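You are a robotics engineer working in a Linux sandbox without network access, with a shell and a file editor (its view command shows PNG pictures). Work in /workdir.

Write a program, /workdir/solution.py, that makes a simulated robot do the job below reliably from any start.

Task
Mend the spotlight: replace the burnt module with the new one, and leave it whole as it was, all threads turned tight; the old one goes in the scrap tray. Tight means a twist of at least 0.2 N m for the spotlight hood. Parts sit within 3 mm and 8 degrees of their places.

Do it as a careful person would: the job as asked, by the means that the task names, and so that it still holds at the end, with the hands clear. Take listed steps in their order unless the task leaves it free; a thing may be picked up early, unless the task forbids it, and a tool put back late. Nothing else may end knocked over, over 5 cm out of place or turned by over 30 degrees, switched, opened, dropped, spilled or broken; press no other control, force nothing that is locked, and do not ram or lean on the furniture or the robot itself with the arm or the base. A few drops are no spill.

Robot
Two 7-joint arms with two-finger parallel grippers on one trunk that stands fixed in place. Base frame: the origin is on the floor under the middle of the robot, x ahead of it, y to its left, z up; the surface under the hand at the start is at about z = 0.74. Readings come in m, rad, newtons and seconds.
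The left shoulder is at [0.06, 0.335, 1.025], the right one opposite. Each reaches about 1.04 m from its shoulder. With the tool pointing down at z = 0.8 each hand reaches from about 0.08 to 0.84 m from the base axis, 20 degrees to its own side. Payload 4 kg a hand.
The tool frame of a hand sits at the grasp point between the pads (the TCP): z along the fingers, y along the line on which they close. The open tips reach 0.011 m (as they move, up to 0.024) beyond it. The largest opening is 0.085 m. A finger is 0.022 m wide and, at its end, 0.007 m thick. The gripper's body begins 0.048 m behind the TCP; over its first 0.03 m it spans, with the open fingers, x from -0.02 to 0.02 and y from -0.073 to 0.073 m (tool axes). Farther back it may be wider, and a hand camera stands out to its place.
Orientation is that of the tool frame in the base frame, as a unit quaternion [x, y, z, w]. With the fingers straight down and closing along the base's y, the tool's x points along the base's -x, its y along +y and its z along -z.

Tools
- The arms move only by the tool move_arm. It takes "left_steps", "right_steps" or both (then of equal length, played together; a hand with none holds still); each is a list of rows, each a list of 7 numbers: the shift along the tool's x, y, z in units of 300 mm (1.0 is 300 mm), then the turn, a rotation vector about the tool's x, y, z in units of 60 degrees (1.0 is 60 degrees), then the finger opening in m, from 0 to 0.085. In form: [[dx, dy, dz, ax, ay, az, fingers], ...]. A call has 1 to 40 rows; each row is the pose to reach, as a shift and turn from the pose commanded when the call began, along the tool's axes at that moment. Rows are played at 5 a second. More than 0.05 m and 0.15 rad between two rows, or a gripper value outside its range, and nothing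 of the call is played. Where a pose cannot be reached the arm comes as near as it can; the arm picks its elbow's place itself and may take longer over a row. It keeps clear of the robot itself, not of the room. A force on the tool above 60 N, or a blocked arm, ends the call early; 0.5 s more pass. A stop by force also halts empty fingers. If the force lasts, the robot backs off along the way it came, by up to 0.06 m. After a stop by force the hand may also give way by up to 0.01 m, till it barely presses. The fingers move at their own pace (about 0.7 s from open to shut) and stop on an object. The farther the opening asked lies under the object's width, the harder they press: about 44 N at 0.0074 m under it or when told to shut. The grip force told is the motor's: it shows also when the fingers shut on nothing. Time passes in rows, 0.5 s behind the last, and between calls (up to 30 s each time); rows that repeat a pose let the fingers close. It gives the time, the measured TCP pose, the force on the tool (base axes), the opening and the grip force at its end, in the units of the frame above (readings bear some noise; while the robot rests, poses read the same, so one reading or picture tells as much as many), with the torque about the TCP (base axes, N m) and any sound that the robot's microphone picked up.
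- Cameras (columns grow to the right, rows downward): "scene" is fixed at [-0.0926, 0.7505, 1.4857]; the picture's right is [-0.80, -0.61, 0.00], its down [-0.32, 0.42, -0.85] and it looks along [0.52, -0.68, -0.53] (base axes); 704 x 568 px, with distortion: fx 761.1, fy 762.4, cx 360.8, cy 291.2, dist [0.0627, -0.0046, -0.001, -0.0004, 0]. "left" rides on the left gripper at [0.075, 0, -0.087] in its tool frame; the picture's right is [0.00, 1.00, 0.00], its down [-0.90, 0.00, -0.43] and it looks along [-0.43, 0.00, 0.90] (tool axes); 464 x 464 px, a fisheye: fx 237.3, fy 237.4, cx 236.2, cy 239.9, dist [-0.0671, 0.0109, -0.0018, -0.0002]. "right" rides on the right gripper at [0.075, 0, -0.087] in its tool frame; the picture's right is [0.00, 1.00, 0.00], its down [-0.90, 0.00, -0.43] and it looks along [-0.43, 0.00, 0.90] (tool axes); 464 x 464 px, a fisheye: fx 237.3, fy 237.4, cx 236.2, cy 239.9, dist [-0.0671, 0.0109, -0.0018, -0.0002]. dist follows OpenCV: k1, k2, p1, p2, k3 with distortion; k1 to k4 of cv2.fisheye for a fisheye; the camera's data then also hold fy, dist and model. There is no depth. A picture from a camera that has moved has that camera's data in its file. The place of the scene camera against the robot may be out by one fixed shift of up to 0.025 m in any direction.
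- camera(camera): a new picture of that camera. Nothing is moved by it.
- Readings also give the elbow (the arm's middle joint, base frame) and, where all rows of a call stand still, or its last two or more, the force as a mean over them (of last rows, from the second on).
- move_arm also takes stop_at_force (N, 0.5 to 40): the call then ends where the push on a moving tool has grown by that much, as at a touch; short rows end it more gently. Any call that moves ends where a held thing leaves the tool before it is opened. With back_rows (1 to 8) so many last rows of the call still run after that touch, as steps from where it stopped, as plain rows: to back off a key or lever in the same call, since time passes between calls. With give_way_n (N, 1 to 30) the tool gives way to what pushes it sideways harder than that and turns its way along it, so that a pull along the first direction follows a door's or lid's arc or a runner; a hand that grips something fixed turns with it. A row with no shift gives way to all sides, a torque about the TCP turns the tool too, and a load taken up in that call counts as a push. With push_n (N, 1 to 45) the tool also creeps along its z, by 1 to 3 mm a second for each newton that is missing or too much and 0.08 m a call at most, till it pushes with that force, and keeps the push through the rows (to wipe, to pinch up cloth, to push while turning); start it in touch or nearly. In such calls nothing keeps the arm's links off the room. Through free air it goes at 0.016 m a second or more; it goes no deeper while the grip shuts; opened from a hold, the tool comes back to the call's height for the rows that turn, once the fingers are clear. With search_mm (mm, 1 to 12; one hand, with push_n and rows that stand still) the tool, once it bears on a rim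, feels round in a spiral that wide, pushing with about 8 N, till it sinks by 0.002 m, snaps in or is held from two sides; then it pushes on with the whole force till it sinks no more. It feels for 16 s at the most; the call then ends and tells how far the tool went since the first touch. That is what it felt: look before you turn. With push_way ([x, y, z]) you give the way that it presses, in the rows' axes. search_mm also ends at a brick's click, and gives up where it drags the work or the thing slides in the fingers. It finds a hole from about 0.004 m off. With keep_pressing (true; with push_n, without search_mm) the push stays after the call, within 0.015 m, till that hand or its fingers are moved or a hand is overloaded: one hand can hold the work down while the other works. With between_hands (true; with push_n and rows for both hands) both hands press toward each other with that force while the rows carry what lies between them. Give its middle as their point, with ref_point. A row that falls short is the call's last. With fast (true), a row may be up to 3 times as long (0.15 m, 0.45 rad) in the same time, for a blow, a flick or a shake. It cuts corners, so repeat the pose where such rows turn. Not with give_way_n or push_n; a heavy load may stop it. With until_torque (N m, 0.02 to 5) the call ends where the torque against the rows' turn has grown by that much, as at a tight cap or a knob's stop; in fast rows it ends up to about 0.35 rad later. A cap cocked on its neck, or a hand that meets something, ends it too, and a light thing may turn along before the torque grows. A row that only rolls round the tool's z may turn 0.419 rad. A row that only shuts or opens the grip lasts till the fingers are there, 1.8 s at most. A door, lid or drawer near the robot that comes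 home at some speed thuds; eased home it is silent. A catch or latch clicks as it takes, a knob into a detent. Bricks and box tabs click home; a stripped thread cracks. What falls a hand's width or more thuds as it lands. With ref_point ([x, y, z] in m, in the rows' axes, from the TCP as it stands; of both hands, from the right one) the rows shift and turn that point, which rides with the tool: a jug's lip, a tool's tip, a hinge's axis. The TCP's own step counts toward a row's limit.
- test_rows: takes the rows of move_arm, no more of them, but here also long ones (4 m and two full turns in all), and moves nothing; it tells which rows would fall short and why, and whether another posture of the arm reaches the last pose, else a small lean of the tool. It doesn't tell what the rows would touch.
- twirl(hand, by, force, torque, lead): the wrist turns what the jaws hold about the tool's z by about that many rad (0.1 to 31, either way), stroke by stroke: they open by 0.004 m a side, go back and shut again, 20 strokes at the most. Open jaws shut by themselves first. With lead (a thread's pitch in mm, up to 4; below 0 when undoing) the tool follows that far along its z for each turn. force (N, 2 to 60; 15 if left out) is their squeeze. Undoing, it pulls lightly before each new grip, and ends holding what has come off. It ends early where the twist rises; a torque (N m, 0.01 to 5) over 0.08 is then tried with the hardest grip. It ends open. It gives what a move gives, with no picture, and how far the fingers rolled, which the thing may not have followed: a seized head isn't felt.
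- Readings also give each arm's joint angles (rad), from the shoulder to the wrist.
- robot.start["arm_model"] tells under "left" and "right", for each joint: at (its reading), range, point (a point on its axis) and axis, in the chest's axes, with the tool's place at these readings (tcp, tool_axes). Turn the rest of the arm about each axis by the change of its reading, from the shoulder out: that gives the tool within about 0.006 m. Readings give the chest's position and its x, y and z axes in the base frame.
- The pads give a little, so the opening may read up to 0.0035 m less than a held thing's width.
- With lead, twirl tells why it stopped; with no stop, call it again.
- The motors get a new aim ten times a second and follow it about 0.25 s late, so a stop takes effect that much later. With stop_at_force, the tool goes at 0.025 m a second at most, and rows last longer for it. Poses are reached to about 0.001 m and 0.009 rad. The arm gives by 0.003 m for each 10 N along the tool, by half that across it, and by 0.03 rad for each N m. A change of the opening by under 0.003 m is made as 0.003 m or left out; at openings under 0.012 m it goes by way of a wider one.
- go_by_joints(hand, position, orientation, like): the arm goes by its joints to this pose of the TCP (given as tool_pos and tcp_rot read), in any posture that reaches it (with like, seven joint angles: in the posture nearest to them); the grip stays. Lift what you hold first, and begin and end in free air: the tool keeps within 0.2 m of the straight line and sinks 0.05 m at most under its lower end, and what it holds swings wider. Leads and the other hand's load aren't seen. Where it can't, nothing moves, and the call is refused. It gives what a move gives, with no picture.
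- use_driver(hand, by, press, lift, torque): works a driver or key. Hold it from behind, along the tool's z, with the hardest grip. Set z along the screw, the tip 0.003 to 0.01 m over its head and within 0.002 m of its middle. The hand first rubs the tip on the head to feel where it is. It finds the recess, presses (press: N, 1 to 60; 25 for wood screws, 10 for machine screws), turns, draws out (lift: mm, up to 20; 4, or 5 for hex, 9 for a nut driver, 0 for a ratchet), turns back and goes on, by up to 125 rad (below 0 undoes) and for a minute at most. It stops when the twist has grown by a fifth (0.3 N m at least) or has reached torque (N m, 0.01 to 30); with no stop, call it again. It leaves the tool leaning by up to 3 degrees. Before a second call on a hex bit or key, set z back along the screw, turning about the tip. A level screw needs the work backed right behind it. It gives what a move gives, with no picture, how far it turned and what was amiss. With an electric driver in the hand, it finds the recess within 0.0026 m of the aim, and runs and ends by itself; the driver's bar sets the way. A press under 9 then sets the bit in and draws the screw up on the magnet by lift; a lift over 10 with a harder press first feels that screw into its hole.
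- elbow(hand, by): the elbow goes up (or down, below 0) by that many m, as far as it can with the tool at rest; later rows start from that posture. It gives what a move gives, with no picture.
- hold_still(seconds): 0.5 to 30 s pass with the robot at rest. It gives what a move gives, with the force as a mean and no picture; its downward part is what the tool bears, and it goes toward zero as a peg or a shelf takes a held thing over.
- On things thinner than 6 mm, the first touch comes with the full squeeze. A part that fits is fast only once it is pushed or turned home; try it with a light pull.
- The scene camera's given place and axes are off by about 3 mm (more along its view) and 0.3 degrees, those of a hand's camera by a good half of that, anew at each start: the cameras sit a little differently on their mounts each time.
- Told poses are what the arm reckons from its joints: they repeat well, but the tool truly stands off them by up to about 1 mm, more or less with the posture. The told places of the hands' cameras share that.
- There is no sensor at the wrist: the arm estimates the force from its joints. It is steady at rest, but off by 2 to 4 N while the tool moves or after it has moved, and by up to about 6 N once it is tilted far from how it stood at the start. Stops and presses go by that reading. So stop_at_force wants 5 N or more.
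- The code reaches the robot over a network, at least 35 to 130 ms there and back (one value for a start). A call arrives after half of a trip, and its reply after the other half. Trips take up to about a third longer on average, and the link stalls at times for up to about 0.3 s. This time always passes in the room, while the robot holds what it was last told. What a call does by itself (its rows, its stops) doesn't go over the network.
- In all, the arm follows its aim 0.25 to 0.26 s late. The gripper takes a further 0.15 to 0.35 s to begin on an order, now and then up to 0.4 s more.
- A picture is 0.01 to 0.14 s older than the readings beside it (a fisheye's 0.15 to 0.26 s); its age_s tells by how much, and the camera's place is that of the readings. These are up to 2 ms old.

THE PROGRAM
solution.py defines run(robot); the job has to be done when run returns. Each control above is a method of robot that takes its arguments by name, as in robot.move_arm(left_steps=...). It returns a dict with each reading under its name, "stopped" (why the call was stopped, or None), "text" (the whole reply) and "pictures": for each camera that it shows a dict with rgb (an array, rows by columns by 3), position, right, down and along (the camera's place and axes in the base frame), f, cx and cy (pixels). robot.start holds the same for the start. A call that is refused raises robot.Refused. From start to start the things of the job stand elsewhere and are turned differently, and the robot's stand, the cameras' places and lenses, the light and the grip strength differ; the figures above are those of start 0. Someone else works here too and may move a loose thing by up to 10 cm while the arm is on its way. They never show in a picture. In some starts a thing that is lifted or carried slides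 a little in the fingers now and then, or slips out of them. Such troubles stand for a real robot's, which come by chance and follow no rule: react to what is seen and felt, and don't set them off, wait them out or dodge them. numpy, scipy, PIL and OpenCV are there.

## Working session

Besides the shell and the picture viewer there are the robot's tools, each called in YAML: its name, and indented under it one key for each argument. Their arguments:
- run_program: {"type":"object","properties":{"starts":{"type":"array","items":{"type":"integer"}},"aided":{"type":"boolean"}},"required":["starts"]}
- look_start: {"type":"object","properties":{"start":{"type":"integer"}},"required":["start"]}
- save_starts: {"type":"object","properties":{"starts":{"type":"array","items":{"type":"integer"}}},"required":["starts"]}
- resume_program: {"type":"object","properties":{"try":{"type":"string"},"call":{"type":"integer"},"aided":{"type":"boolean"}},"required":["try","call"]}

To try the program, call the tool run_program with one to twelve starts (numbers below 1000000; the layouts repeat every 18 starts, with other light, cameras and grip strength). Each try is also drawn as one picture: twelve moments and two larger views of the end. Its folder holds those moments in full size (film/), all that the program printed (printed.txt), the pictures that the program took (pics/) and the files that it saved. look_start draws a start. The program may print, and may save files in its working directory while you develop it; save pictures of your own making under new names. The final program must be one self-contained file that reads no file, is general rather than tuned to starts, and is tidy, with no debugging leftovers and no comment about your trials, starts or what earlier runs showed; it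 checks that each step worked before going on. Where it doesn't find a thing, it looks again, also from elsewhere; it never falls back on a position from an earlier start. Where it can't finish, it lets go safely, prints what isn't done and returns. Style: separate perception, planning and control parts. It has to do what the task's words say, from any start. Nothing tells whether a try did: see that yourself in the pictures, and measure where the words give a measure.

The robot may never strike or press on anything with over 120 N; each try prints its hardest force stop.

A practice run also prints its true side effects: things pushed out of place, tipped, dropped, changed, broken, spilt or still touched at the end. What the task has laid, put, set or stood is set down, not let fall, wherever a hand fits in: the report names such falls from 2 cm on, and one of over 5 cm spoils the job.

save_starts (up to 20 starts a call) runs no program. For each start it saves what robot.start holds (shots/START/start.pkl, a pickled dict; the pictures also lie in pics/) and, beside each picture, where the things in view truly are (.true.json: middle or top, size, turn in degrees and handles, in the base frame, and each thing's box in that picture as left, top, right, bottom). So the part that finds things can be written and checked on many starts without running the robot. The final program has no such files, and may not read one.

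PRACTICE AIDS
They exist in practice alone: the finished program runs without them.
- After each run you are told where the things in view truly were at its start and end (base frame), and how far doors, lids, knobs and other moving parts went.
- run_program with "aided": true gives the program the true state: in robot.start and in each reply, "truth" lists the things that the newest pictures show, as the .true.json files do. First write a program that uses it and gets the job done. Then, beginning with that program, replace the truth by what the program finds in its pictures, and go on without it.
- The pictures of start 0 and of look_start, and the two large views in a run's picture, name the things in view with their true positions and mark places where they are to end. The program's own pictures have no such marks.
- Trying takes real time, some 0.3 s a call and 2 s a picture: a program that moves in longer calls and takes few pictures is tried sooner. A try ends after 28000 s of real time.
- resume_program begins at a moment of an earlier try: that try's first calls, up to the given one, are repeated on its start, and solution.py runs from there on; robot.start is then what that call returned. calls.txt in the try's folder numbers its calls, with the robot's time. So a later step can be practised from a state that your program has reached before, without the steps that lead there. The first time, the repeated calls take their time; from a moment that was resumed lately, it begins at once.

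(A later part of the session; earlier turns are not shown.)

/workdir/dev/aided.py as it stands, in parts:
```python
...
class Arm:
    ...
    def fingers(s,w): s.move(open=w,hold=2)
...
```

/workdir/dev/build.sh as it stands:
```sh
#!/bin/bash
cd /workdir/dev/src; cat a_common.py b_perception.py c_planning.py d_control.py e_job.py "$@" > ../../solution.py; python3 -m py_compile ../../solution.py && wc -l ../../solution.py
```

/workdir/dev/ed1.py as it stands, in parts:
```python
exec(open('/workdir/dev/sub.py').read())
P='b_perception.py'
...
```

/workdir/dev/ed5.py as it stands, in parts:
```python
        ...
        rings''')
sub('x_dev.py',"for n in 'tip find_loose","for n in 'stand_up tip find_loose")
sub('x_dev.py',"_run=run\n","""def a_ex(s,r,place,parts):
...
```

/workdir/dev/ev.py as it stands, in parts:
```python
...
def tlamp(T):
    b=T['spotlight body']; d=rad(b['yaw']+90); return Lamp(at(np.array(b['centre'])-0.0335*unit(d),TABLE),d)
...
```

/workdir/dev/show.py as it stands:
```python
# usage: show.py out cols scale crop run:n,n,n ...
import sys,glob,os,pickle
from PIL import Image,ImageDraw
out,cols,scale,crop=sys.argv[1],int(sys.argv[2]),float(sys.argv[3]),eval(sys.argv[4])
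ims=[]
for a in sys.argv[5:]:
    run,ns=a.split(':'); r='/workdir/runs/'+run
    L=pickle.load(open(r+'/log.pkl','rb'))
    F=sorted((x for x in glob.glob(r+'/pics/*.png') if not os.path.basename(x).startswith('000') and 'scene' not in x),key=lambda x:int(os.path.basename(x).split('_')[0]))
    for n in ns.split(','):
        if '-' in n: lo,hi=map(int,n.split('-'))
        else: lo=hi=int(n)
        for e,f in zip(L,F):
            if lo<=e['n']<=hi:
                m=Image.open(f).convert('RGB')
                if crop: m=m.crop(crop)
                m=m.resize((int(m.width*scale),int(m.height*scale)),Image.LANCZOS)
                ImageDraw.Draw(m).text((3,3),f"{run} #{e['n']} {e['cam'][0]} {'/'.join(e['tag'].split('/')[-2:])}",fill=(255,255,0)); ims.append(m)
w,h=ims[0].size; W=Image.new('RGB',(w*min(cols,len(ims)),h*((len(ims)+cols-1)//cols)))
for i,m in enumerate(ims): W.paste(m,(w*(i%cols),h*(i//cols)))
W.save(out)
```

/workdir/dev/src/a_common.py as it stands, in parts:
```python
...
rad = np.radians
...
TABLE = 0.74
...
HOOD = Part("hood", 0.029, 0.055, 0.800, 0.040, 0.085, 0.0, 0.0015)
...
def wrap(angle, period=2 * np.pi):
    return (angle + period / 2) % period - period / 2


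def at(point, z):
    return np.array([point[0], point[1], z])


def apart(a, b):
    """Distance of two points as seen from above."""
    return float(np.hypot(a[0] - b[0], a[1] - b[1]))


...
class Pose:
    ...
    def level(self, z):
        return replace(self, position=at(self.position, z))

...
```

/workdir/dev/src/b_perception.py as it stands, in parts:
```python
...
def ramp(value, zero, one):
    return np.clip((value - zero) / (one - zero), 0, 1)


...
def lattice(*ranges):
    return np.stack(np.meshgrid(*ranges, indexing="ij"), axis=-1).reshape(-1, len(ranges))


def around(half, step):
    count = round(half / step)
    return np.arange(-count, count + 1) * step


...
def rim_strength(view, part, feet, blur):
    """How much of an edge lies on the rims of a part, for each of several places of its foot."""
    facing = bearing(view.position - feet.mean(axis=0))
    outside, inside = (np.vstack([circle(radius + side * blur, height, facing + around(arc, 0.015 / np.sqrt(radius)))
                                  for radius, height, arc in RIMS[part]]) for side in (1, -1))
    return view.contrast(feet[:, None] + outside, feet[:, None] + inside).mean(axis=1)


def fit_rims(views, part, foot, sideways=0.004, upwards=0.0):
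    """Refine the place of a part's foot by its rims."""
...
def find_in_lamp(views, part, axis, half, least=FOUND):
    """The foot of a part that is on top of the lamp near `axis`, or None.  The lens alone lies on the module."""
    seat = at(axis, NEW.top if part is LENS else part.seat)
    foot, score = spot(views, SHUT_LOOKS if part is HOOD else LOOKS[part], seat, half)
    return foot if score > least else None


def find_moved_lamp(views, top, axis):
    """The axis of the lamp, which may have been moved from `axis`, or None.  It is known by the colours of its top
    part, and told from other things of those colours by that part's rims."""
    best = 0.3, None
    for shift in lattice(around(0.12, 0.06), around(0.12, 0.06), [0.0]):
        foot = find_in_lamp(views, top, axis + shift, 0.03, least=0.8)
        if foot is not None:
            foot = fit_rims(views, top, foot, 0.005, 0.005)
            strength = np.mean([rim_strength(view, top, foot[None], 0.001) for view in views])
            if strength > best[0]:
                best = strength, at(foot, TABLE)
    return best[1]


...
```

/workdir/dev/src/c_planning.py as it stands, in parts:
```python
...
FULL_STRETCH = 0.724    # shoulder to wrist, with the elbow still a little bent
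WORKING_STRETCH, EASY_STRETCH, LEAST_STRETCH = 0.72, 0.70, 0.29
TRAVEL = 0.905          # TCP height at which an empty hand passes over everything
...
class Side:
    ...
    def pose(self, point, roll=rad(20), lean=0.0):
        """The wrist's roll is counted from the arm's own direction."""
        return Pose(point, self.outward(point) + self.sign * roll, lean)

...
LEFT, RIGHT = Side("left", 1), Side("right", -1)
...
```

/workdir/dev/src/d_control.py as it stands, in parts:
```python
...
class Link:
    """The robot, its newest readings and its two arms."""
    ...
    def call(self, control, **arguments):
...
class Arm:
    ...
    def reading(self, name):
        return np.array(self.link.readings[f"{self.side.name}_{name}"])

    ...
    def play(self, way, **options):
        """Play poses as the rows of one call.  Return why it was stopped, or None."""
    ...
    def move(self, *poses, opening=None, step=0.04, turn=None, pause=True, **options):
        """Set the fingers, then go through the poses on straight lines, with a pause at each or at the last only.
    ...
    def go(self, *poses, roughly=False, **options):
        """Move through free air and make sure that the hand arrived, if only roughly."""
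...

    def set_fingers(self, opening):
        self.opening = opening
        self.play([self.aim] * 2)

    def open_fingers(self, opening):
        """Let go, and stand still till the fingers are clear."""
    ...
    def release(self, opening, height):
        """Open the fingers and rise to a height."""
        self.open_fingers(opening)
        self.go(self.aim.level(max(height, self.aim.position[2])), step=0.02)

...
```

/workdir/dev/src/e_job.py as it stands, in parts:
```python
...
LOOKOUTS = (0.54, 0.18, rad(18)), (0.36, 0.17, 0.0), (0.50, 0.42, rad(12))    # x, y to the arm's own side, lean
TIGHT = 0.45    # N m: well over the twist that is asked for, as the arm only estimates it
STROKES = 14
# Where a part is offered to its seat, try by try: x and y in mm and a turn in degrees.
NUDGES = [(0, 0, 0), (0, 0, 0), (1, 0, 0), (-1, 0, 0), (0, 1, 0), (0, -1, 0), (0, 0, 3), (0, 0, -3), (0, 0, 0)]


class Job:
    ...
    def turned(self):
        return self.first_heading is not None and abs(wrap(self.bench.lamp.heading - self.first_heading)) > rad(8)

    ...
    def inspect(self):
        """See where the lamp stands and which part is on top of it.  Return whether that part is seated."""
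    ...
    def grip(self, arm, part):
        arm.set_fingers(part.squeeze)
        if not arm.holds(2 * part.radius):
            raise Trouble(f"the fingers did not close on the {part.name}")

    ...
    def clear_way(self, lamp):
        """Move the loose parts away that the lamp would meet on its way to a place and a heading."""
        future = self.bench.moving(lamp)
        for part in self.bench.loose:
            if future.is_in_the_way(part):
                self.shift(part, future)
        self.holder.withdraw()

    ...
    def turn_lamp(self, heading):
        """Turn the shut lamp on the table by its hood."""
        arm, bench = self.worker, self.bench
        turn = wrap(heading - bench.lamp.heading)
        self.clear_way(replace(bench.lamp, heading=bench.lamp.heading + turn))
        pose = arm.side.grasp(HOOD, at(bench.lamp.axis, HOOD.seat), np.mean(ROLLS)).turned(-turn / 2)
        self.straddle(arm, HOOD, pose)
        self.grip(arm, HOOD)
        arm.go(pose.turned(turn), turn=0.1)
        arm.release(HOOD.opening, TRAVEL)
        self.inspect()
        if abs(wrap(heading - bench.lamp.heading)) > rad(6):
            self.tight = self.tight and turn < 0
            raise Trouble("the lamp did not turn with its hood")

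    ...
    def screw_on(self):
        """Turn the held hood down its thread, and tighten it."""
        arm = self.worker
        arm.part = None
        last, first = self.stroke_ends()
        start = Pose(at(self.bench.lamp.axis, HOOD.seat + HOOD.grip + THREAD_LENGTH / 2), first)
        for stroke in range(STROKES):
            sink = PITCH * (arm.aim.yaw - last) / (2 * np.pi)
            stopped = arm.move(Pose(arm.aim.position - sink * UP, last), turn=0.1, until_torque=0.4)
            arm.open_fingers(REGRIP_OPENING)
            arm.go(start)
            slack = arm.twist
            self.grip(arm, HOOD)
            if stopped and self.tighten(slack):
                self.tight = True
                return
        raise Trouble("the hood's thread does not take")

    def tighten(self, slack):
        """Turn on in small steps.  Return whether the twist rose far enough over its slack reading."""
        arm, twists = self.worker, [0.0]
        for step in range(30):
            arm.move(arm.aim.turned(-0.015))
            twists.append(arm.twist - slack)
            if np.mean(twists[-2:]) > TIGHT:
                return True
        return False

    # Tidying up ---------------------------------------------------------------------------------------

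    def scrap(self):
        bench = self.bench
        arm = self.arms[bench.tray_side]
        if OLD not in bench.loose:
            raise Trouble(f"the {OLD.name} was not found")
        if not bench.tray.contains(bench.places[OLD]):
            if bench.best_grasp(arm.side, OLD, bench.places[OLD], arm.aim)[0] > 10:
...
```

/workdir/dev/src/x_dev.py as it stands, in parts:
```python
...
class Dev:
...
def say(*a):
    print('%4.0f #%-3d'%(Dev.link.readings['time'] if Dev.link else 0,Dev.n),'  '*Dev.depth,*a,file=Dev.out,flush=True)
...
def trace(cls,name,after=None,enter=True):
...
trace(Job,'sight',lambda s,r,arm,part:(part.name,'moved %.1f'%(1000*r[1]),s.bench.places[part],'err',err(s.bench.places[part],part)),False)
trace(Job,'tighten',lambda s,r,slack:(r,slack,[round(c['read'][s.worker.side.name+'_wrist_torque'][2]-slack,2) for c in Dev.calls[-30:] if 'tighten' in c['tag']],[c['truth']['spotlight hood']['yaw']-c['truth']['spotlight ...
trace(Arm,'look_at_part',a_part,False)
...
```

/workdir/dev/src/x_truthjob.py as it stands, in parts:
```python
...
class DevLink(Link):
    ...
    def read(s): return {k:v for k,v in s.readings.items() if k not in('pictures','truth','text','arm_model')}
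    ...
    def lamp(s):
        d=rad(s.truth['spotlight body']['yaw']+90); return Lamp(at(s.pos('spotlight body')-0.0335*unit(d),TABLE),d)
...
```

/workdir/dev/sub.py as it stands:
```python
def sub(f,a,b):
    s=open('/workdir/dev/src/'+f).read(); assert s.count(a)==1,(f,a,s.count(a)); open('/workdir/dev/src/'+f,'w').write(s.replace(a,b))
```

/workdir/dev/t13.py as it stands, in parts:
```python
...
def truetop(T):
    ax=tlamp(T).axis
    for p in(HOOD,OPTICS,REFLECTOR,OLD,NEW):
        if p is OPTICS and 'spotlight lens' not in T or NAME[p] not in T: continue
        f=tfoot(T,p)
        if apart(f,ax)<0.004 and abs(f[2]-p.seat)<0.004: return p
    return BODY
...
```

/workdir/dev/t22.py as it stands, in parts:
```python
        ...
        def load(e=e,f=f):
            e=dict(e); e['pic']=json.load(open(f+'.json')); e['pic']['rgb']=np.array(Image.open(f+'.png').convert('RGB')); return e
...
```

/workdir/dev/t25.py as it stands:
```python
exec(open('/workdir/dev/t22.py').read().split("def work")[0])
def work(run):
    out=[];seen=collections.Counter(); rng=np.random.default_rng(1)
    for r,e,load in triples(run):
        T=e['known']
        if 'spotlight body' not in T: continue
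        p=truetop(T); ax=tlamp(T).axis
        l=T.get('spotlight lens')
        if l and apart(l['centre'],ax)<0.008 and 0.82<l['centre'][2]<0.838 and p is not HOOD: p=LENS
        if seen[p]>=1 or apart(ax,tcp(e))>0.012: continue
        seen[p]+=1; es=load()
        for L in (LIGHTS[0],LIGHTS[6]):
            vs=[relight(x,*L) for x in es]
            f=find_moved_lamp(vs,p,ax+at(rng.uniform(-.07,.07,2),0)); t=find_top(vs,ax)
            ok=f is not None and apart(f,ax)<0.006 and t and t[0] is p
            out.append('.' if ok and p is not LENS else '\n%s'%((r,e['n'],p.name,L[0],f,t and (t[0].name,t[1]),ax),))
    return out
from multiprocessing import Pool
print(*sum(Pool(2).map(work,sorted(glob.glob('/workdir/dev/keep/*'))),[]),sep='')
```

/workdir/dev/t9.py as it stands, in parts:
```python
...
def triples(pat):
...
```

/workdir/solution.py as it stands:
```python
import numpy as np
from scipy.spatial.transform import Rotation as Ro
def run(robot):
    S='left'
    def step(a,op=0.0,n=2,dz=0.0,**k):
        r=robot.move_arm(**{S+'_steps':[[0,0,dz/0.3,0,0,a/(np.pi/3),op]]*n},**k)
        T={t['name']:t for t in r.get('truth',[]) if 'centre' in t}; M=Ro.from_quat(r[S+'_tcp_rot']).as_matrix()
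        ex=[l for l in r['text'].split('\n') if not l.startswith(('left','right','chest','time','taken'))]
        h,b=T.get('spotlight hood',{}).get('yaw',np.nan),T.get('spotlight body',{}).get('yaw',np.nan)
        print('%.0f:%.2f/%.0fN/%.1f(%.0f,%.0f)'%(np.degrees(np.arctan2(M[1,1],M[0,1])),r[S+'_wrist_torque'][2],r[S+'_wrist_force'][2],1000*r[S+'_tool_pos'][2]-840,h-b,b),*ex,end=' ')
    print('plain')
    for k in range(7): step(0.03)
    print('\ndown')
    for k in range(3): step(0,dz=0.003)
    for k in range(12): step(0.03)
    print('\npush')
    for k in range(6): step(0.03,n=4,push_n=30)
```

```bash
cd /workdir && python3 - <<'E'
import pickle,numpy as np,glob
G={}
for f in sorted(glob.glob('runs/0[123]*/calls.pkl')):
    C=pickle.load(open(f,'rb'))
    x=[min(c['read']['left_finger_force'],c['read']['right_finger_force']) for c in C if 'tighten' in c.get('tag','')]
    if x: G[int(f.split('start')[1].split('/')[0])]=round(float(np.median(x)))
print(sorted(G.items(),key=lambda x:x[1]))
exec(open('dev/sub.py').read())
sub('e_job.py','''TIGHT = 0.45    # N m: well over the twist that is asked for, as the arm only estimates it
STROKES = 14
''','''STROKES = 14
SNUG, TIGHT = 0.3, 0.7    # N m: the twist that the hood takes near the end of its thread, and at the end
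OVERTURN = rad(12)        # more than the hood gives when the lamp is turned by it against its thread
''')
sub('e_job.py','''            arm.go(start)
            slack = arm.twist
            self.grip(arm, HOOD)
            if stopped and self.tighten(slack):
                self.tight = True
                return
''','''            arm.go(start)
            if not stopped:
                self.grip(arm, HOOD)
            elif self.tighten():
                self.tight = True
                return
''')
s=open('dev/src/e_job.py').read()
a=s.index('    def tighten(self, slack)'); b=s.index('    # Tidying up')
s=s[:a]+'''    def tighten(self):
        """Grip the hood and turn it on in small steps.  Return whether it got to the end of its thread, where the
        twist jumps, or stays high while the fingers slip.  It is counted from its reading with open fingers."""
        arm, twists = self.worker, [0.0]
        slack = np.mean([arm.turn_on() for step in range(4)])
        self.grip(arm, HOOD)
        while len(twists) <= 30 and np.mean(twists[-2:]) < TIGHT:
            twists.append(arm.turn_on() - slack)
        return np.mean(twists[-2:]) >= TIGHT or np.median(twists[-20:]) > SNUG

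'''+s[b:]
open('dev/src/e_job.py','w').write(s)
sub('e_job.py','''        """Turn the shut lamp on the table by its hood."""
''','''        """Turn the shut lamp on the table by its hood.  A tightened hood is last turned the way of its thread."""
''')
sub('e_job.py','''        self.clear_way(replace(bench.lamp, heading=bench.lamp.heading + turn))
''','''        overturn = OVERTURN * (self.tight and turn > 0)
        self.clear_way(replace(bench.lamp, heading=bench.lamp.heading + turn + overturn))
''')
sub('e_job.py','''        arm.go(pose.turned(turn), turn=0.1)
        arm.release(HOOD.opening, TRAVEL)
        self.inspect()
        if abs(wrap(heading - bench.lamp.heading)) > rad(6):
            self.tight = self.tight and turn < 0
            raise''','''        arm.go(pose.turned(turn + overturn), turn=0.1)
        if overturn:
            self.tight = False
            self.tight = arm.press_and_turn_on(overturn) > SNUG
        arm.release(HOOD.opening, TRAVEL)
        self.inspect()
        if abs(wrap(heading - bench.lamp.heading)) > rad(6):
            self.tight = self.tight and turn < 0
            raise''')
sub('d_control.py','''    def set_fingers(self, opening):''','''    def turn_on(self):
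        """Turn a small step the way that tightens a thread.  Return the twist."""
        self.move(self.aim.turned(-0.03))
        return self.twist

    def press_and_turn_on(self, angle):
        """Press what is gripped on the table, and turn it the way that tightens a thread.  Return the twist."""
        twists = []
        for share in (0.6, 0.2, 0.2):
            way = [self.aim.turned(-share * angle * part) for part in ramp(np.arange(16), 7, 13)]
            self.play(way, push_n=25)
            twists.append(self.twist)
        return float(np.median(twists))

    def set_fingers(self, opening):''')
sub('x_dev.py',"""lambda s,r,slack:(r,slack,[round(c['read'][s.worker.side.name+'_wrist_torque'][2]-slack,2) for c in Dev.calls[-30:] if 'tighten' in c['tag']],[c['truth']['spotlight hood']['yaw']-c['truth']['spotlight body']['yaw'] for c in Dev.calls[-30:] if 'tighten' in c['tag'] and 'spotlight hood' in c['truth'] and 'spotlight body' in c['truth']]))""",
"""lambda s,r:(r,*twl(s.worker,'tighten')))
def twl(arm,tag):
    out=[]
    for c in Dev.calls[::-1]:
        if tag not in c['tag']: break
        T=c['truth']; out.append('%.2f(%.0f)'%(c['read'][arm.side.name+'_wrist_torque'][2],(T.get('spotlight hood',{}).get('yaw',np.nan)-T.get('spotlight body',{}).get('yaw',np.nan))%360))
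    return out[::-1]
trace(Arm,'press_and_turn_on',lambda s,r,*a:(r,*twl(s,'turn_lamp'),s.position,s.reading('wrist_force')))""")
E
cat > dev/src/x_res.py <<'E'

def run(robot):
    Dev.out=sys.stdout; link=Link(robot); arm=link.arms[LEFT]; arm.opening=0.0; Dev.link=link
    def rep(t): T=Dev.seen; say(t,arm.position,arm.aim.position,'F',arm.reading('wrist_force'),arm.twist,arm.width,[(T[k]['centre'],T[k]['yaw']) for k in('spotlight hood','spotlight body') if k in T])
    arm.go(arm.aim.turned(OVERTURN),turn=0.1); rep('over')
    arm.press_and_turn_on(OVERTURN); rep('pressed')
    link.call('hold_still',seconds=0.5); rep('still')
    arm.open_fingers(0.085); rep('open')
    arm.go(arm.aim.level(TRAVEL),step=0.02); rep('up')
E
dev/build.sh x_dev.py x_res.py
```

```text
[(10, 20), (17, 20), (63, 22), (21, 23), (6, 24), (9, 24), (28, 25), (42, 26), (88, 26), (14, 27), (20, 27), (1, 28), (2, 28), (30, 28), (40, 28), (64, 28), (73, 29), (22, 30), (35, 30), (76, 30), (3, 31), (33, 31), (47, 31), (23, 32), (11, 33), (13, 33), (29, 34), (50, 34), (5, 35), (70, 35), (51, 36), (79, 36), (8, 37), (24, 37), (18, 38), (85, 38), (7, 40), (19, 40), (4, 41), (27, 41), (92, 42), (0, 44), (34, 44)]
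1880 ../../solution.py
```

resume_program:
  try: "runs/032_start79"
  call: 466
  aided: true

```text
start 79: the program ran to its end; ended at 1111 s after 8 calls; force stops 0; side effects: none; picture: runs/035_start79/film.png
truly, at the start (base frame, m): spotlight body middle [0.544, -0.004, 0.777], turned -126.0 degrees; module middle [0.562, -0.161, 0.747], turned 108.0 degrees; spotlight lens middle [0.517, 0.016, 0.844], turned -126.0 degrees; spotlight hood middle [0.517, 0.016, 0.827], turned -126.0 degrees; scrap tray top [0.553, 0.268, 0.744], turned -54.0 degrees; leaflet middle [0.831, -0.049, 0.873], turned -87.0 degrees; scrap tray middle [0.553, 0.268, 0.756], turned -54.0 degrees
truly, at the end (base frame, m): spotlight body middle [0.544, 0.0, 0.777], turned -123.0 degrees; spotlight lens middle [0.517, 0.019, 0.844], turned -123.0 degrees; spotlight hood middle [0.516, 0.018, 0.828], turned -99.0 degrees; burnt module middle [0.59, 0.094, 0.747], turned -172.0 degrees; scrap tray top [0.553, 0.268, 0.744], turned -54.0 degrees; scrap tray middle [0.553, 0.268, 0.756], turned -54.0 degrees; leaflet middle [0.831, -0.049, 0.873], turned -87.0 degrees; yellow lamp middle [0.39, -0.82, 0.792], turned -90.0 degrees; red lamp middle [0.466, -0.82, 0.792], turned -90.0 degrees
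1092 #1    over [0.516  0.0178 0.8407] [0.5166 0.0174 0.8406] F [ 1.9 -0.5  2. ] -0.04 0.058 [([0.516, 0.018, 0.828], -92.0), ([0.544, 0.0, 0.777], -123.0)]
1092 #1    press_and_turn_on 0.20943951023931956
1104 #4     -> press_and_turn_on 0.38 [0.518  0.0164 0.8259] [-1.   3.1 25.8]
1104 #4    pressed [0.518  0.0164 0.8259] [0.5166 0.0174 0.8406] F [-1.   3.1 25.8] 0.38 0.0576 [([0.516, 0.018, 0.827], -99.0), ([0.544, 0.0, 0.777], -123.0)]
1105 #5    still [0.518  0.0164 0.8259] [0.5166 0.0174 0.8406] F [-1.2  3.1 25.9] 0.39 0.0576 [([0.516, 0.018, 0.827], -99.0), ([0.544, 0.0, 0.777], -123.0)]
1108 #6    open [0.5176 0.0167 0.8259] [0.5166 0.0174 0.8406] F [1.2 0.3 0.6] 0.03 0.0852 [([0.516, 0.018, 0.828], -99.0), ([0.544, 0.0, 0.777], -123.0)]
1110 #8    up [0.5167 0.0177 0.9044] [0.5166 0.0174 0.905 ] F [ 0.6  0.5 -1. ] 0.12 0.0852 [([0.516, 0.018, 0.828], -99.0), ([0.544, 0.0, 0.777], -123.0)]
```

```bash
cd /workdir && ls shots | wc -l; python3 - <<'E'
import json,glob,numpy as np
seen={}
for d in sorted(glob.glob('shots/*'),key=lambda d:int(d.split('/')[1])):
    n=int(d.split('/')[1]); T={}
    for f in glob.glob(d+'/**/*.true.json',recursive=True):
        j=json.load(open(f)); j=j if isinstance(j,list) else j.get('things',j)
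        T.update({t['name']:t for t in j if 'centre' in t})
    if n%18 in seen or 'leaflet' not in T: continue
    seen[n%18]=1; b,l=T['spotlight body'],T['leaflet']
    if len(seen)==1: print(l)
    u=lambda a:np.array([np.cos(np.radians(a)),np.sin(np.radians(a))])
    ax=np.array(b['centre'][:2])-0.0335*u(b['yaw']+90); out=[]
    for ex in (0,12,20):
        h=b['yaw']+90+ex; P=[ax+0.096*u(h)+s*u(h+90) for s in(-.05,0,.05)]
        loc=np.abs([[(p-l['centre'][:2])@u(l['yaw']),(p-l['centre'][:2])@u(l['yaw']+90)] for p in P])-np.array(l['size'][:2])/2
        out.append(round(1000*loc.max(axis=1).min()))
    print(n,out,end=' | ')
E
```

```text
78
{'name': 'leaflet', 'centre': [0.865, 0.103, 0.873], 'size': [0.42, 0.193, 0.265], 'yaw': -94.0, 'tilt': 0, 'foot_top_z': [0.74, 1.005], 'box': [46, 293, 293, 452]}
1 [103, 116, 126] | 5 [163, 160, 160] | 7 [108, 105, 107] | 13 [100, 104, 110] | 32 [180, 168, 162] | 36 [136, 154, 168] | 70 [81, 80, 82] | 76 [35, 31, 31] | 
```

```bash
cd /workdir && python3 - <<'E'
exec(open('dev/sub.py').read())
sub('e_job.py','''OVERTURN = rad(12)        # more than the hood gives when the lamp is turned by it against its thread
''','''OVERTURN = rad(14)        # more than the hood gives when the lamp is turned by it against its thread
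WIND_UP = rad(6)          # what the wrist and the pads give under a firm twist
ASKEW = rad(10)           # how far the lamp may be left off the heading that it is to have
''')
sub('e_job.py','self.first_heading)) > rad(8)','self.first_heading)) > ASKEW')
sub('e_job.py','arm.press_and_turn_on(overturn) > SNUG','arm.press_and_turn_on(overturn + WIND_UP) > SNUG')
sub('e_job.py','''> rad(6):
            self.tight = self.tight and turn < 0
''','''> ASKEW:
''')
sub('e_job.py','''        arm.go(pose.turned(turn + overturn), turn=0.1)
        if overturn:
            self.tight = False
''','''        self.tight = self.tight and not overturn
        arm.go(pose.turned(turn + overturn), turn=0.1)
        if overturn:
''')
sub('b_perception.py','''    for shift in lattice(around(0.12, 0.06), around(0.12, 0.06), [0.0]):
        foot = find_in_lamp(views, top, axis + shift, 0.03, least=0.8)
        if foot is not None:
            foot = fit_rims(views, top, foot, 0.005, 0.005)
            strength = np.mean([rim_strength(view, top, foot[None], 0.001) for view in views])
            if strength > best[0]:
                best = strength, at(foot, TABLE)
    return best[1]
''','''    for view, shift in product(views, lattice(around(0.12, 0.06), around(0.12, 0.06), [0.0])):
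        foot = find_in_lamp([view], top, axis + shift, 0.03, least=0.8)
        if foot is not None:
            foot = fit_rims([view], top, foot, 0.005, 0.005)
            strengths = [rim_strength(other, top, foot[None], 0.001)[0] for other in views]
            if max(strengths) > 0.3 and sum(strengths) > best[0]:
                best = sum(strengths), at(foot, TABLE)
    return best[1]
''')
sub('b_perception.py','best = 0.3, None','best = 0.0, None')
sub('x_dev.py',"twl(s,'turn_lamp')","twl(s,'turn_lamp')")
E
cat > dev/t29.py <<'E'
exec(open('/workdir/dev/t22.py').read().split("def work")[0])
for r,e,load in triples('/workdir/runs/032_*'):
    T=e['known']; ax=tlamp(T).axis
    if apart(ax,tcp(e))>0.02 and not ('79' in r and e['n']>550):
        p=truetop(T); f=find_moved_lamp([V(x) for x in load()],p,at(tcp(e),TABLE)); print(r,e['n'],p.name,round(apart(ax,tcp(e)),3),f is not None and round(apart(f,ax),4))
E
python3 dev/t29.py; python3 dev/t25.py | grep -v "'lens'" | cut -c1-170 | tail -8; dev/build.sh x_dev.py
```

```text
032_start76 28 hood 0.065 0.0025
032_start79 542 hood 0.109 0.0018
032_start79 548 hood 0.109 0.0015
032_start85 30 hood 0.06 0.0038
032_start88 12 hood 0.081 0.0027
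032_start88 280 new module 0.056 0.001
........................................
('030_start47', 113, 'lamp body', None, array([0.714, 0.081, 0.74 ]), ('lens and reflector', array([0.714, 0.101, 0.819])), array([0.713, 0.102, 0.74 ]))
('030_start47', 113, 'lamp body', 185, array([0.714, 0.081, 0.74 ]), ('lens and reflector', array([0.713, 0.101, 0.819])), array([0.713, 0.102, 0.74 ]))..............
('031_start63', 127, 'lamp body', None, array([ 0.607, -0.187,  0.74 ]), ('lamp body', array([ 0.648, -0.102,  0.74 ])), array([ 0.648, -0.102,  0.74 ]))...
1872 ../../solution.py
```

run_program:
  starts: [10,17,28,63,79,29]
  aided: true

```text
start 10: the program ran to its end; ended at 974 s after 456 calls; force stops 0; side effects: none; picture: runs/036_start10/film.png
truly, at the start (base frame, m): spotlight body middle [0.682, 0.033, 0.777], turned -93.0 degrees; module middle [0.737, -0.116, 0.747], turned -115.0 degrees; spotlight lens middle [0.649, 0.034, 0.844], turned -93.0 degrees; spotlight hood middle [0.649, 0.034, 0.827], turned -93.0 degrees; scrap tray top [0.757, 0.233, 0.744], turned -60.0 degrees; scrap tray middle [0.757, 0.233, 0.756], turned -60.0 degrees
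truly, at the end (base frame, m): spotlight body middle [0.685, 0.026, 0.777], turned -95.0 degrees; spotlight lens middle [0.653, 0.029, 0.844], turned -137.0 degrees; spotlight hood middle [0.651, 0.029, 0.827], turned 27.0 degrees; burnt module middle [0.753, 0.229, 0.751], turned -148.0 degrees; scrap tray top [0.757, 0.233, 0.744], turned -60.0 degrees; yellow lamp middle [0.54, -0.77, 0.792], turned -90.0 degrees
Interrupted: the reflector is no longer under the lens.
The spotlight is mended, and the burnt module is in the scrap tray.

start 17: the program ran to its end; ended at 755 s after 376 calls; force stops 0; side effects: none; picture: runs/036_start17/film.png
truly, at the start (base frame, m): spotlight body middle [0.635, -0.034, 0.777], turned -103.0 degrees; module middle [0.495, -0.183, 0.747], turned -26.0 degrees; spotlight lens middle [0.602, -0.026, 0.844], turned -103.0 degrees; spotlight hood middle [0.602, -0.026, 0.827], turned -103.0 degrees; scrap tray top [0.681, 0.23, 0.744], turned -126.0 degrees; scrap tray middle [0.681, 0.23, 0.756], turned -126.0 degrees
truly, at the end (base frame, m): spotlight body middle [0.634, -0.032, 0.777], turned -99.0 degrees; spotlight lens middle [0.603, -0.027, 0.844], turned -80.0 degrees; spotlight hood middle [0.601, -0.027, 0.827], turned -58.0 degrees; burnt module middle [0.676, 0.224, 0.751], turned -66.0 degrees; scrap tray top [0.681, 0.23, 0.744], turned -126.0 degrees
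Interrupted: the hood slipped in the fingers.
The spotlight is mended, and the burnt module is in the scrap tray.

start 28: the program ran to its end; ended at 671 s after 310 calls; force stops 0; side effects: none; picture: runs/036_start28/film.png
truly, at the start (base frame, m): spotlight body middle [0.682, 0.032, 0.777], turned -93.0 degrees; module middle [0.737, -0.116, 0.747], turned -115.0 degrees; spotlight lens middle [0.649, 0.034, 0.844], turned -93.0 degrees; spotlight hood middle [0.649, 0.034, 0.827], turned -93.0 degrees; scrap tray top [0.757, 0.232, 0.744], turned -60.0 degrees; scrap tray middle [0.757, 0.232, 0.756], turned -60.0 degrees
truly, at the end (base frame, m): spotlight body middle [0.685, 0.021, 0.777], turned -103.0 degrees; spotlight lens middle [0.654, 0.028, 0.844], turned -102.0 degrees; spotlight hood middle [0.652, 0.029, 0.827], turned -105.0 degrees; burnt module middle [0.752, 0.228, 0.751], turned -161.0 degrees; scrap tray top [0.757, 0.232, 0.744], turned -60.0 degrees; yellow lamp middle [0.54, -0.77, 0.792], turned -90.0 degrees; long divider middle [0.407, -0.85, 0.773], turned -90.0 degrees
The spotlight is mended, and the burnt module is in the scrap tray.

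start 63: the program ran to its end; ended at 1836 s after 997 calls; force stops 0; side effects: none; picture: runs/036_start63/film.png
truly, at the start (base frame, m): spotlight body middle [0.682, -0.108, 0.777], turned -101.0 degrees; module middle [0.569, -0.371, 0.747], turned -38.0 degrees; spotlight lens middle [0.649, -0.102, 0.844], turned -101.0 degrees; spotlight hood middle [0.649, -0.102, 0.827], turned -101.0 degrees; scrap tray top [0.587, 0.169, 0.744], turned -85.0 degrees; scrap tray middle [0.587, 0.169, 0.756], turned -85.0 degrees
truly, at the end (base frame, m): spotlight body middle [0.664, -0.072, 0.777], turned -30.0 degrees; module middle [0.648, -0.101, 0.815], turned -30.0 degrees; reflector middle [0.648, -0.101, 0.83], turned -40.0 degrees; spotlight lens middle [0.649, -0.101, 0.844], turned -40.0 degrees; spotlight hood middle [0.795, -0.14, 0.769], turned 175.0 degrees; burnt module middle [0.485, -0.191, 0.747], turned -33.0 degrees; scrap tray top [0.587, 0.169, 0.744], turned -85.0 degrees; scrap tray middle [0.587, 0.169, 0.756], turned -85.0 degrees
Interrupted: the hood slipped in the fingers.
Interrupted: not found: hood.
Interrupted: not found: hood.
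Interrupted: not found: hood.
Interrupted: not found: hood.
Interrupted: not found: hood.
Interrupted: not found: hood.
Interrupted: not found: hood.
Interrupted: not found: hood.
Interrupted: not found: hood.
Interrupted: not found: hood.
Interrupted: not found: hood.
Not done: close the lamp and tighten its hood; put the lamp back as it stood; put the burnt module in the tray.

start 79: the program ran to its end; ended at 627 s after 286 calls; force stops 0; side effects: none; picture: runs/036_start79/film.png
truly, at the start (base frame, m): spotlight body middle [0.544, -0.004, 0.777], turned -126.0 degrees; module middle [0.562, -0.161, 0.747], turned 108.0 degrees; spotlight lens middle [0.517, 0.016, 0.844], turned -126.0 degrees; spotlight hood middle [0.517, 0.016, 0.827], turned -126.0 degrees; scrap tray top [0.553, 0.268, 0.744], turned -54.0 degrees; leaflet middle [0.831, -0.049, 0.873], turned -87.0 degrees; scrap tray middle [0.553, 0.268, 0.756], turned -54.0 degrees
truly, at the end (base frame, m): spotlight body middle [0.543, -0.005, 0.777], turned -126.0 degrees; spotlight lens middle [0.517, 0.015, 0.844], turned -136.0 degrees; spotlight hood middle [0.516, 0.015, 0.827], turned -7.0 degrees; burnt module middle [0.547, 0.261, 0.751], turned -105.0 degrees; scrap tray top [0.553, 0.268, 0.744], turned -54.0 degrees; scrap tray middle [0.553, 0.268, 0.756], turned -54.0 degrees; red lamp middle [0.466, -0.82, 0.792], turned -90.0 degrees
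The spotlight is mended, and the burnt module is in the scrap tray.

start 29: the program ran to its end; ended at 880 s after 393 calls; force stops 0; side effects: none; picture: runs/036_start29/film.png
truly, at the start (base frame, m): spotlight body middle [0.743, 0.112, 0.777], turned -69.0 degrees; module middle [0.682, -0.094, 0.747], turned -40.0 degrees; spotlight lens middle [0.711, 0.1, 0.844], turned -69.0 degrees; spotlight hood middle [0.711, 0.1, 0.827], turned -69.0 degrees; scrap tray top [0.669, 0.312, 0.744], turned -60.0 degrees; scrap tray middle [0.669, 0.312, 0.756], turned -60.0 degrees
truly, at the end (base frame, m): spotlight body middle [0.736, 0.114, 0.777], turned -70.0 degrees; spotlight lens middle [0.706, 0.102, 0.844], turned -102.0 degrees; spotlight hood middle [0.705, 0.102, 0.827], turned 42.0 degrees; burnt module middle [0.663, 0.305, 0.751], turned -94.0 degrees; scrap tray top [0.67, 0.312, 0.744], turned -60.0 degrees; yellow lamp middle [0.54, -0.77, 0.792], turned -90.0 degrees; scrap tray middle [0.67, 0.312, 0.756], turned -60.0 degrees; long divider middle [0.407, -0.85, 0.773], turned -90.0 degrees
Interrupted: the left arm was stopped in row 7 (left hand): the arm was blocked; the commanded pose is now the measured one.
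The spotlight is mended, and the burnt module is in the scrap tray.
```

```bash
cd /workdir && grep "> tighten\|> press_and" runs/036_*/dev.txt | sed 's/runs.036_//; s/.dev.txt//; s/  */ /g'
```

```text
start10: 869 #407 -> tighten True -0.08(122) -0.20(122) -0.13(122) -0.13(122) -0.06(122) 0.41(122) 0.53(122) 0.67(122)
start10: 914 #427 -> press_and_turn_on 0.32 -0.02(121) -0.05(121) -0.16(122) -0.24(129) 0.32(121) 0.30(122) 0.40(122) [0.652 0.0282 0.8252] [-0.8 1.7 24.8]
start17: 658 #330 -> tighten True -0.06(44) -0.08(44) -0.19(44) -0.04(44) -0.12(44) 0.26(43) 0.21(41) 0.28(41) 0.32(41) 0.25(41) 0.19(42) 0.20(42) 0.06(41) 0.42(41) 0.53(41) 0.49(41) 0.55(41) 0.46(41) 0.38(41) 0.32(41) 0.16(41) 0.19(41) 0.32(41) 0.21(41) 0.08(41) 0.12(41) 0.44(41) 0.56(41) 0.53(41) 0.56(41) 0.57(41) 0.31(41) 0.41(41) 0.17(41) 0.34(41)
start28: 550 #254 -> tighten True -0.06(3) -0.04(3) 0.04(3) -0.01(3) 0.00(3) 0.26(2) 0.21(0) 0.23(358) 0.32(358) 0.25(358) 0.19(358) 0.17(358) 0.31(358) 0.32(358) 0.77(359) 0.67(358)
start28: 594 #273 -> press_and_turn_on 0.47 0.00(358) -0.01(358) -0.03(359) -0.07(359) 0.48(358) 0.46(358) 0.47(358) [0.653 0.0292 0.8264] [-0.2 1. 25.4]
start29: 771 #344 -> tighten True -0.07(116) 0.03(116) 0.16(116) 0.09(116) -0.06(116) 0.30(116) 0.26(114) 0.49(113) 0.62(112) 0.47(112) 0.29(113) 0.31(113) 0.48(112) 0.72(112) 1.05(112)
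start29: 820 #364 -> press_and_turn_on 0.45 0.22(112) 0.20(112) 0.04(112) -0.09(112) 0.45(112) 0.50(112) 0.37(112) [0.7072 0.1025 0.827 ] [ 1.1 -4.1 24.8]
start79: 524 #238 -> tighten True 0.22(120) 0.06(120) 0.01(120) -0.07(120) -0.02(121) 0.41(120) 0.99(120) 1.02(120)
start79: 568 #257 -> press_and_turn_on 0.61 0.05(120) 0.13(120) 0.09(120) -0.09(125) 0.55(119) 0.61(119) 0.65(119) [0.5182 0.0127 0.827 ] [-2.1 -0.8 23.8]
```

```bash
cd /workdir && for r in 036_start63 036_start29; do mkdir -p dev/keep/$r; cp -r runs/$r/{pics,log.pkl,calls.pkl,dev.txt} dev/keep/$r/; done; grep -h "tighten False" runs/0[23]*/dev.txt | sed 's/\] \[.*//; s/  */ /g; s/, / /g' | cut -c1-200 | head -6; grep -B6 -A6 "blocked" runs/036_start29/dev.txt | sed 's/  */ /g' | cut -c1-170 | head -14; awk '/TROUBLE/{p=1} p' runs/036_start63/dev.txt | sed 's/  */ /g' | cut -c1-150 | head -18; grep -B3 -m1 TROUBLE runs/036_start63/dev.txt | cut -c1-150
```

```text
 758 #358 -> tighten False 0.11 [-0.01 -0.01 0.01 0.0 -0.02 0.03 -0.03 -0.02 -0.05 -0.09 -0.12 -0.14 0.02 -0.02 0.04 0.0 -0.03 -0.1 -0.21 -0.14 -0.16 -0.2 -0.18 -0.2 -0.15 -0.1 -0.13 -0.22 -0.16 -0.23
 582 #274 -> tighten False -0.2 [0.03 0.02 0.26 0.27 0.3 0.28 0.19 0.17 0.16 0.35 0.26 0.3 0.21 0.32 0.38 0.43 0.37 0.31 0.35 0.25 0.19 0.3 0.24 0.19 0.22 0.05 0.01 0.17 0.16 0.28
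 531 #260 -> tighten False -0.23 [0.13 0.11 0.11 0.02 0.11 0.02 0.01 0.04 0.08 0.1 0.03 0.13 0.12 0.11 0.22 0.13 0.19 0.13 0.18 0.13 0.01 0.15 0.11 0.1 0.05 0.03 0.02 -0.04 0.01 0.03
 94 #40 hold_lamp
 118 #51 -> inspect hood True dz 0.4 err [0.2 1. 0.4] off axis [0. 0.] axis [0.7122 0.102 ] hd -54.2 -54.0
 118 #51 take_out hood
 128 #54 unscrew 0.00039999999999995595
 220 #91 carry left [0.62 0.14 0.78] y-9 l0
 223 #92 !! ['stops so far: 1']
 223 #92 STOP stopped in row 7 (left hand): the arm was blocked; the commanded pose is now the measured one
 223 #92 TROUBLE in carry the left arm was stopped in row 7 (left hand): the arm was blocked; the commanded pose is now the measured one
 223 #92 TROUBLE in take_out the left arm was stopped in row 7 (left hand): the arm was blocked; the commanded pose is now the measured one
 223 #92 let_go
 223 #93 carry left [0.62 0.14 0.78] y-9 l0
 226 #94 !! ['stops so far: 2']
 226 #94 STOP stopped in row 8 (left hand): the arm was blocked; the commanded pose is now the measured one
 226 #94 TROUBLE in carry the left arm was stopped in row 8 (left hand): the arm was blocked; the commanded pose is now the measured one
 380 #186 TROUBLE in carry the hood slipped in the fingers
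 380 #186 TROUBLE in put_in the hood slipped in the fingers
 380 #186 let_go
 389 #190 release_lamp
 408 #200 -> inspect lens and reflector True dz 0.4 err [-0.3 0.4 0.4] off axis [1.3 0. ] axis [ 0.6474 -0.1006] hd 60.0 60.0
 408 #200 find_loose_parts
 452 #223 -> examine burnt module [ 0.485 -0.191 0.748] tilt 0 true [0.485, -0.191, 0.747] 0
 465 #229 -> examine [ 0.678 -0.063 0.74 ] None ['hood']
 475 #235 -> examine [ 0.714 -0.078 0.74 ] None ['hood']
 486 #241 -> examine [ 0.6249 -0.0616 0.74 ] None ['hood']
 496 #247 -> examine [ 0.6024 -0.1006 0.74 ] None ['hood']
 506 #253 -> examine [ 0.6249 -0.1395 0.74 ] None ['hood']
 516 #259 -> examine [ 0.6699 -0.1395 0.74 ] None ['hood']
 526 #265 -> examine [ 0.6924 -0.1006 0.74 ] None ['hood']
 526 #265 stand_up ('burnt module', array([ 0.485, -0.191, 0.748]), array([0., 0., 1.]))
 533 #267 TROUBLE in find_loose_parts not found: hood
 533 #267 let_go
 543 #273 -> inspect lens and reflector True dz 0.2 err [-0.4 0.5 0.2] off axis [1.4 0.1] axis [ 0.6472 -0.1006] hd 60.0 60.0
 371 #181       -> sight hood moved 0.7 [ 0.6037 -0.1917  0.74  ] err [-0.3  0.3  0. ]
 374 #183    carry right [ 0.648 -0.101  0.84 ] y-148 l0
 379 #185      STOP stopped in row 13 (right hand): the held thing left the tool; the commanded pose is now the measured one
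 380 #186      TROUBLE in carry the hood slipped in the fingers
```

```bash
cd /workdir && python3 - <<'E'
import pickle,numpy as np
from scipy.spatial.transform import Rotation as Ro
C=pickle.load(open('runs/036_start29/calls.pkl','rb'))
for c in C:
    if 90<=c['n']<=100 and c['control']!='camera':
        r=c['read']; M=Ro.from_quat(r['left_tcp_rot']).as_matrix(); h=c['truth'].get('spotlight hood',{})
        print(c['n'],c['tag'][-36:],r['left_tool_pos'],'yaw %.0f'%(np.degrees(np.arctan2(M[1,1],M[0,1]))-90),r['left_joint angles'],r['left_wrist_force'],r['right_wrist_force'],h.get('centre'),h.get('tilt'))
print(r['right_tool_pos'],r['right_elbow'])
E
sed -n '/#94 .*TROUBLE/,+12p' runs/036_start29/dev.txt | cut -c1-150 | head -14; python3 dev/show.py dev/v24.png 3 1 None 036_start63:201-217
```

```text
90 mend/take_out/unscrew/feel/move/play [0.7122, 0.1019, 0.8518] yaw -90 [0.169, 1.22, -0.792, 0.552, 0.731, 1.524, -2.131] [1.4, 1.1, -5.2] [0.9, 0.3, 1.6] [0.712, 0.102, 0.836] 0
92 end/take_out/park/carry/go/move/play [0.7075, 0.1032, 0.8597] yaw -90 [0.199, 1.232, -0.756, 0.469, 0.693, 1.599, -2.093] [-0.6, 0.3, -5.9] [4.0, 2.0, 1.3] [0.706, 0.103, 0.843] 3
94 let_go/park/carry/go/move/play [0.7038, 0.1052, 0.8744] yaw -89 [0.202, 1.196, -0.723, 0.494, 0.668, 1.602, -2.103] [2.7, 1.1, -6.7] [3.5, 0.1, 2.8] [0.703, 0.105, 0.858] 5
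95 let_go/feel/move/play [0.7031, 0.1052, 0.8683] yaw -89 [0.164, 1.164, -0.728, 0.607, 0.658, 1.51, -2.138] [1.0, 1.0, -6.2] [1.8, -0.1, 1.9] [0.703, 0.105, 0.852] 4
96 elease/open_fingers/set_fingers/play [0.7039, 0.1058, 0.8679] yaw -89 [0.12, 1.124, -0.738, 0.723, 0.653, 1.41, -2.168] [1.6, 0.5, 0.6] [3.3, 1.1, -3.2] [0.702, 0.106, 0.847] 3
97 let_go/release/go/move/play [0.7023, 0.1065, 0.9044] yaw -89 [0.134, 1.091, -0.735, 0.663, 0.63, 1.487, -2.143] [0.9, 1.6, -0.5] [3.2, 1.1, -3.5] [0.702, 0.106, 0.848] 3
98 let_go/withdraw/travel/go/move/play [0.5599, 0.248, 0.9256] yaw -249 [-0.49, 0.937, -1.319, 1.497, 0.922, 1.368, 0.339] [1.3, -1.9, 1.2] [2.7, 0.7, -2.8] [0.702, 0.106, 0.848] 3
99 let_go/withdraw/travel/go/move/play [0.3466, 0.4624, 0.9576] yaw 43 [-1.377, 1.079, -1.977, 2.026, 0.96, 1.63, 1.597] [1.4, -1.6, -1.6] [2.3, 2.5, -2.3] [0.702, 0.107, 0.848] 3
100 let_go/withdraw/travel/go/move/play [0.3497, 0.46, 0.9802] yaw 44 [-1.337, 1.025, -1.97, 1.951, 0.911, 1.686, 1.614] [0.3, -1.1, -1.5] [2.4, 1.5, -2.5] [0.702, 0.106, 0.848] 3
[0.7147, 0.0207, 0.7772] [0.431, -0.2989, 1.22]
 226 #94       TROUBLE in carry the left arm was stopped in row 8 (left hand): the arm was blocked; the commanded pose is now the measured one
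 228 #95     !! ['stops so far: 2']
 230 #96     !! ['stops so far: 2']
 231 #97     !! ['stops so far: 2']
 237 #98     !! ['stops so far: 2']
 239 #99     !! ['stops so far: 2']
 241 #100    !! ['stops so far: 2']
 246 #101    !! ['stops so far: 2']
 246 #101    release_lamp
 248 #102      !! ['stops so far: 2']
 249 #103      !! ['stops so far: 2']
 250 #104      !! ['stops so far: 2']
 256 #105      !! ['stops so far: 2']
```

View /workdir/dev/v24.png

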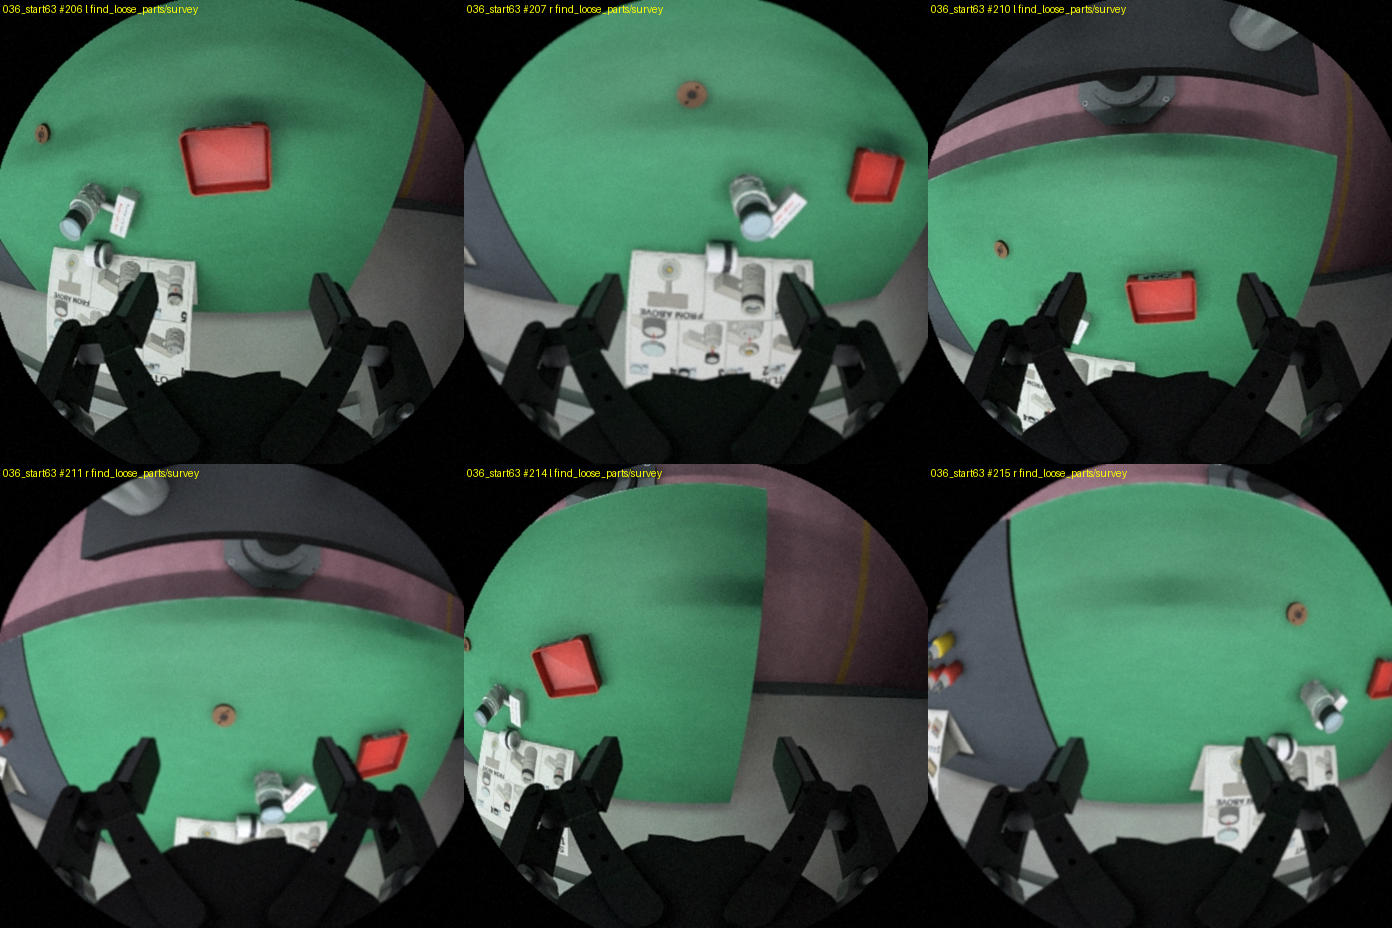

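```bash
cd /workdir && python3 - <<'E'
exec(open('dev/sub.py').read())
sub('e_job.py','''SNUG, TIGHT = 0.3, 0.7    # N m: the twist that the hood takes near the end of its thread, and at the end
''','''TIGHT = 0.2               # N m: the twist that is asked for
SNUG, HOME = 0.3, 0.7     # N m: the twist that the hood takes near the end of its thread, and at the end
''')
sub('e_job.py','np.mean(twists[-2:]) < TIGHT','np.mean(twists[-2:]) < HOME')
sub('e_job.py','np.mean(twists[-2:]) >= TIGHT','np.mean(twists[-2:]) >= HOME')
sub('e_job.py','WIND_UP) > SNUG','WIND_UP) > TIGHT')
sub('c_planning.py','LEAST_STRETCH = 0.72, 0.70, 0.29','LEAST_STRETCH = 0.705, 0.70, 0.29')
E
dev/build.sh; cp solution.py dev/old/solution_037.py; python3 dev/t20.py 60 | tail -5 | cut -c1-200
```

```text
1784 ../../solution.py
pull 0.08333333333333333 0.08 turn [ 22.5  95.5 145. ] left 0.26666666666666666 292.92333221435547
```

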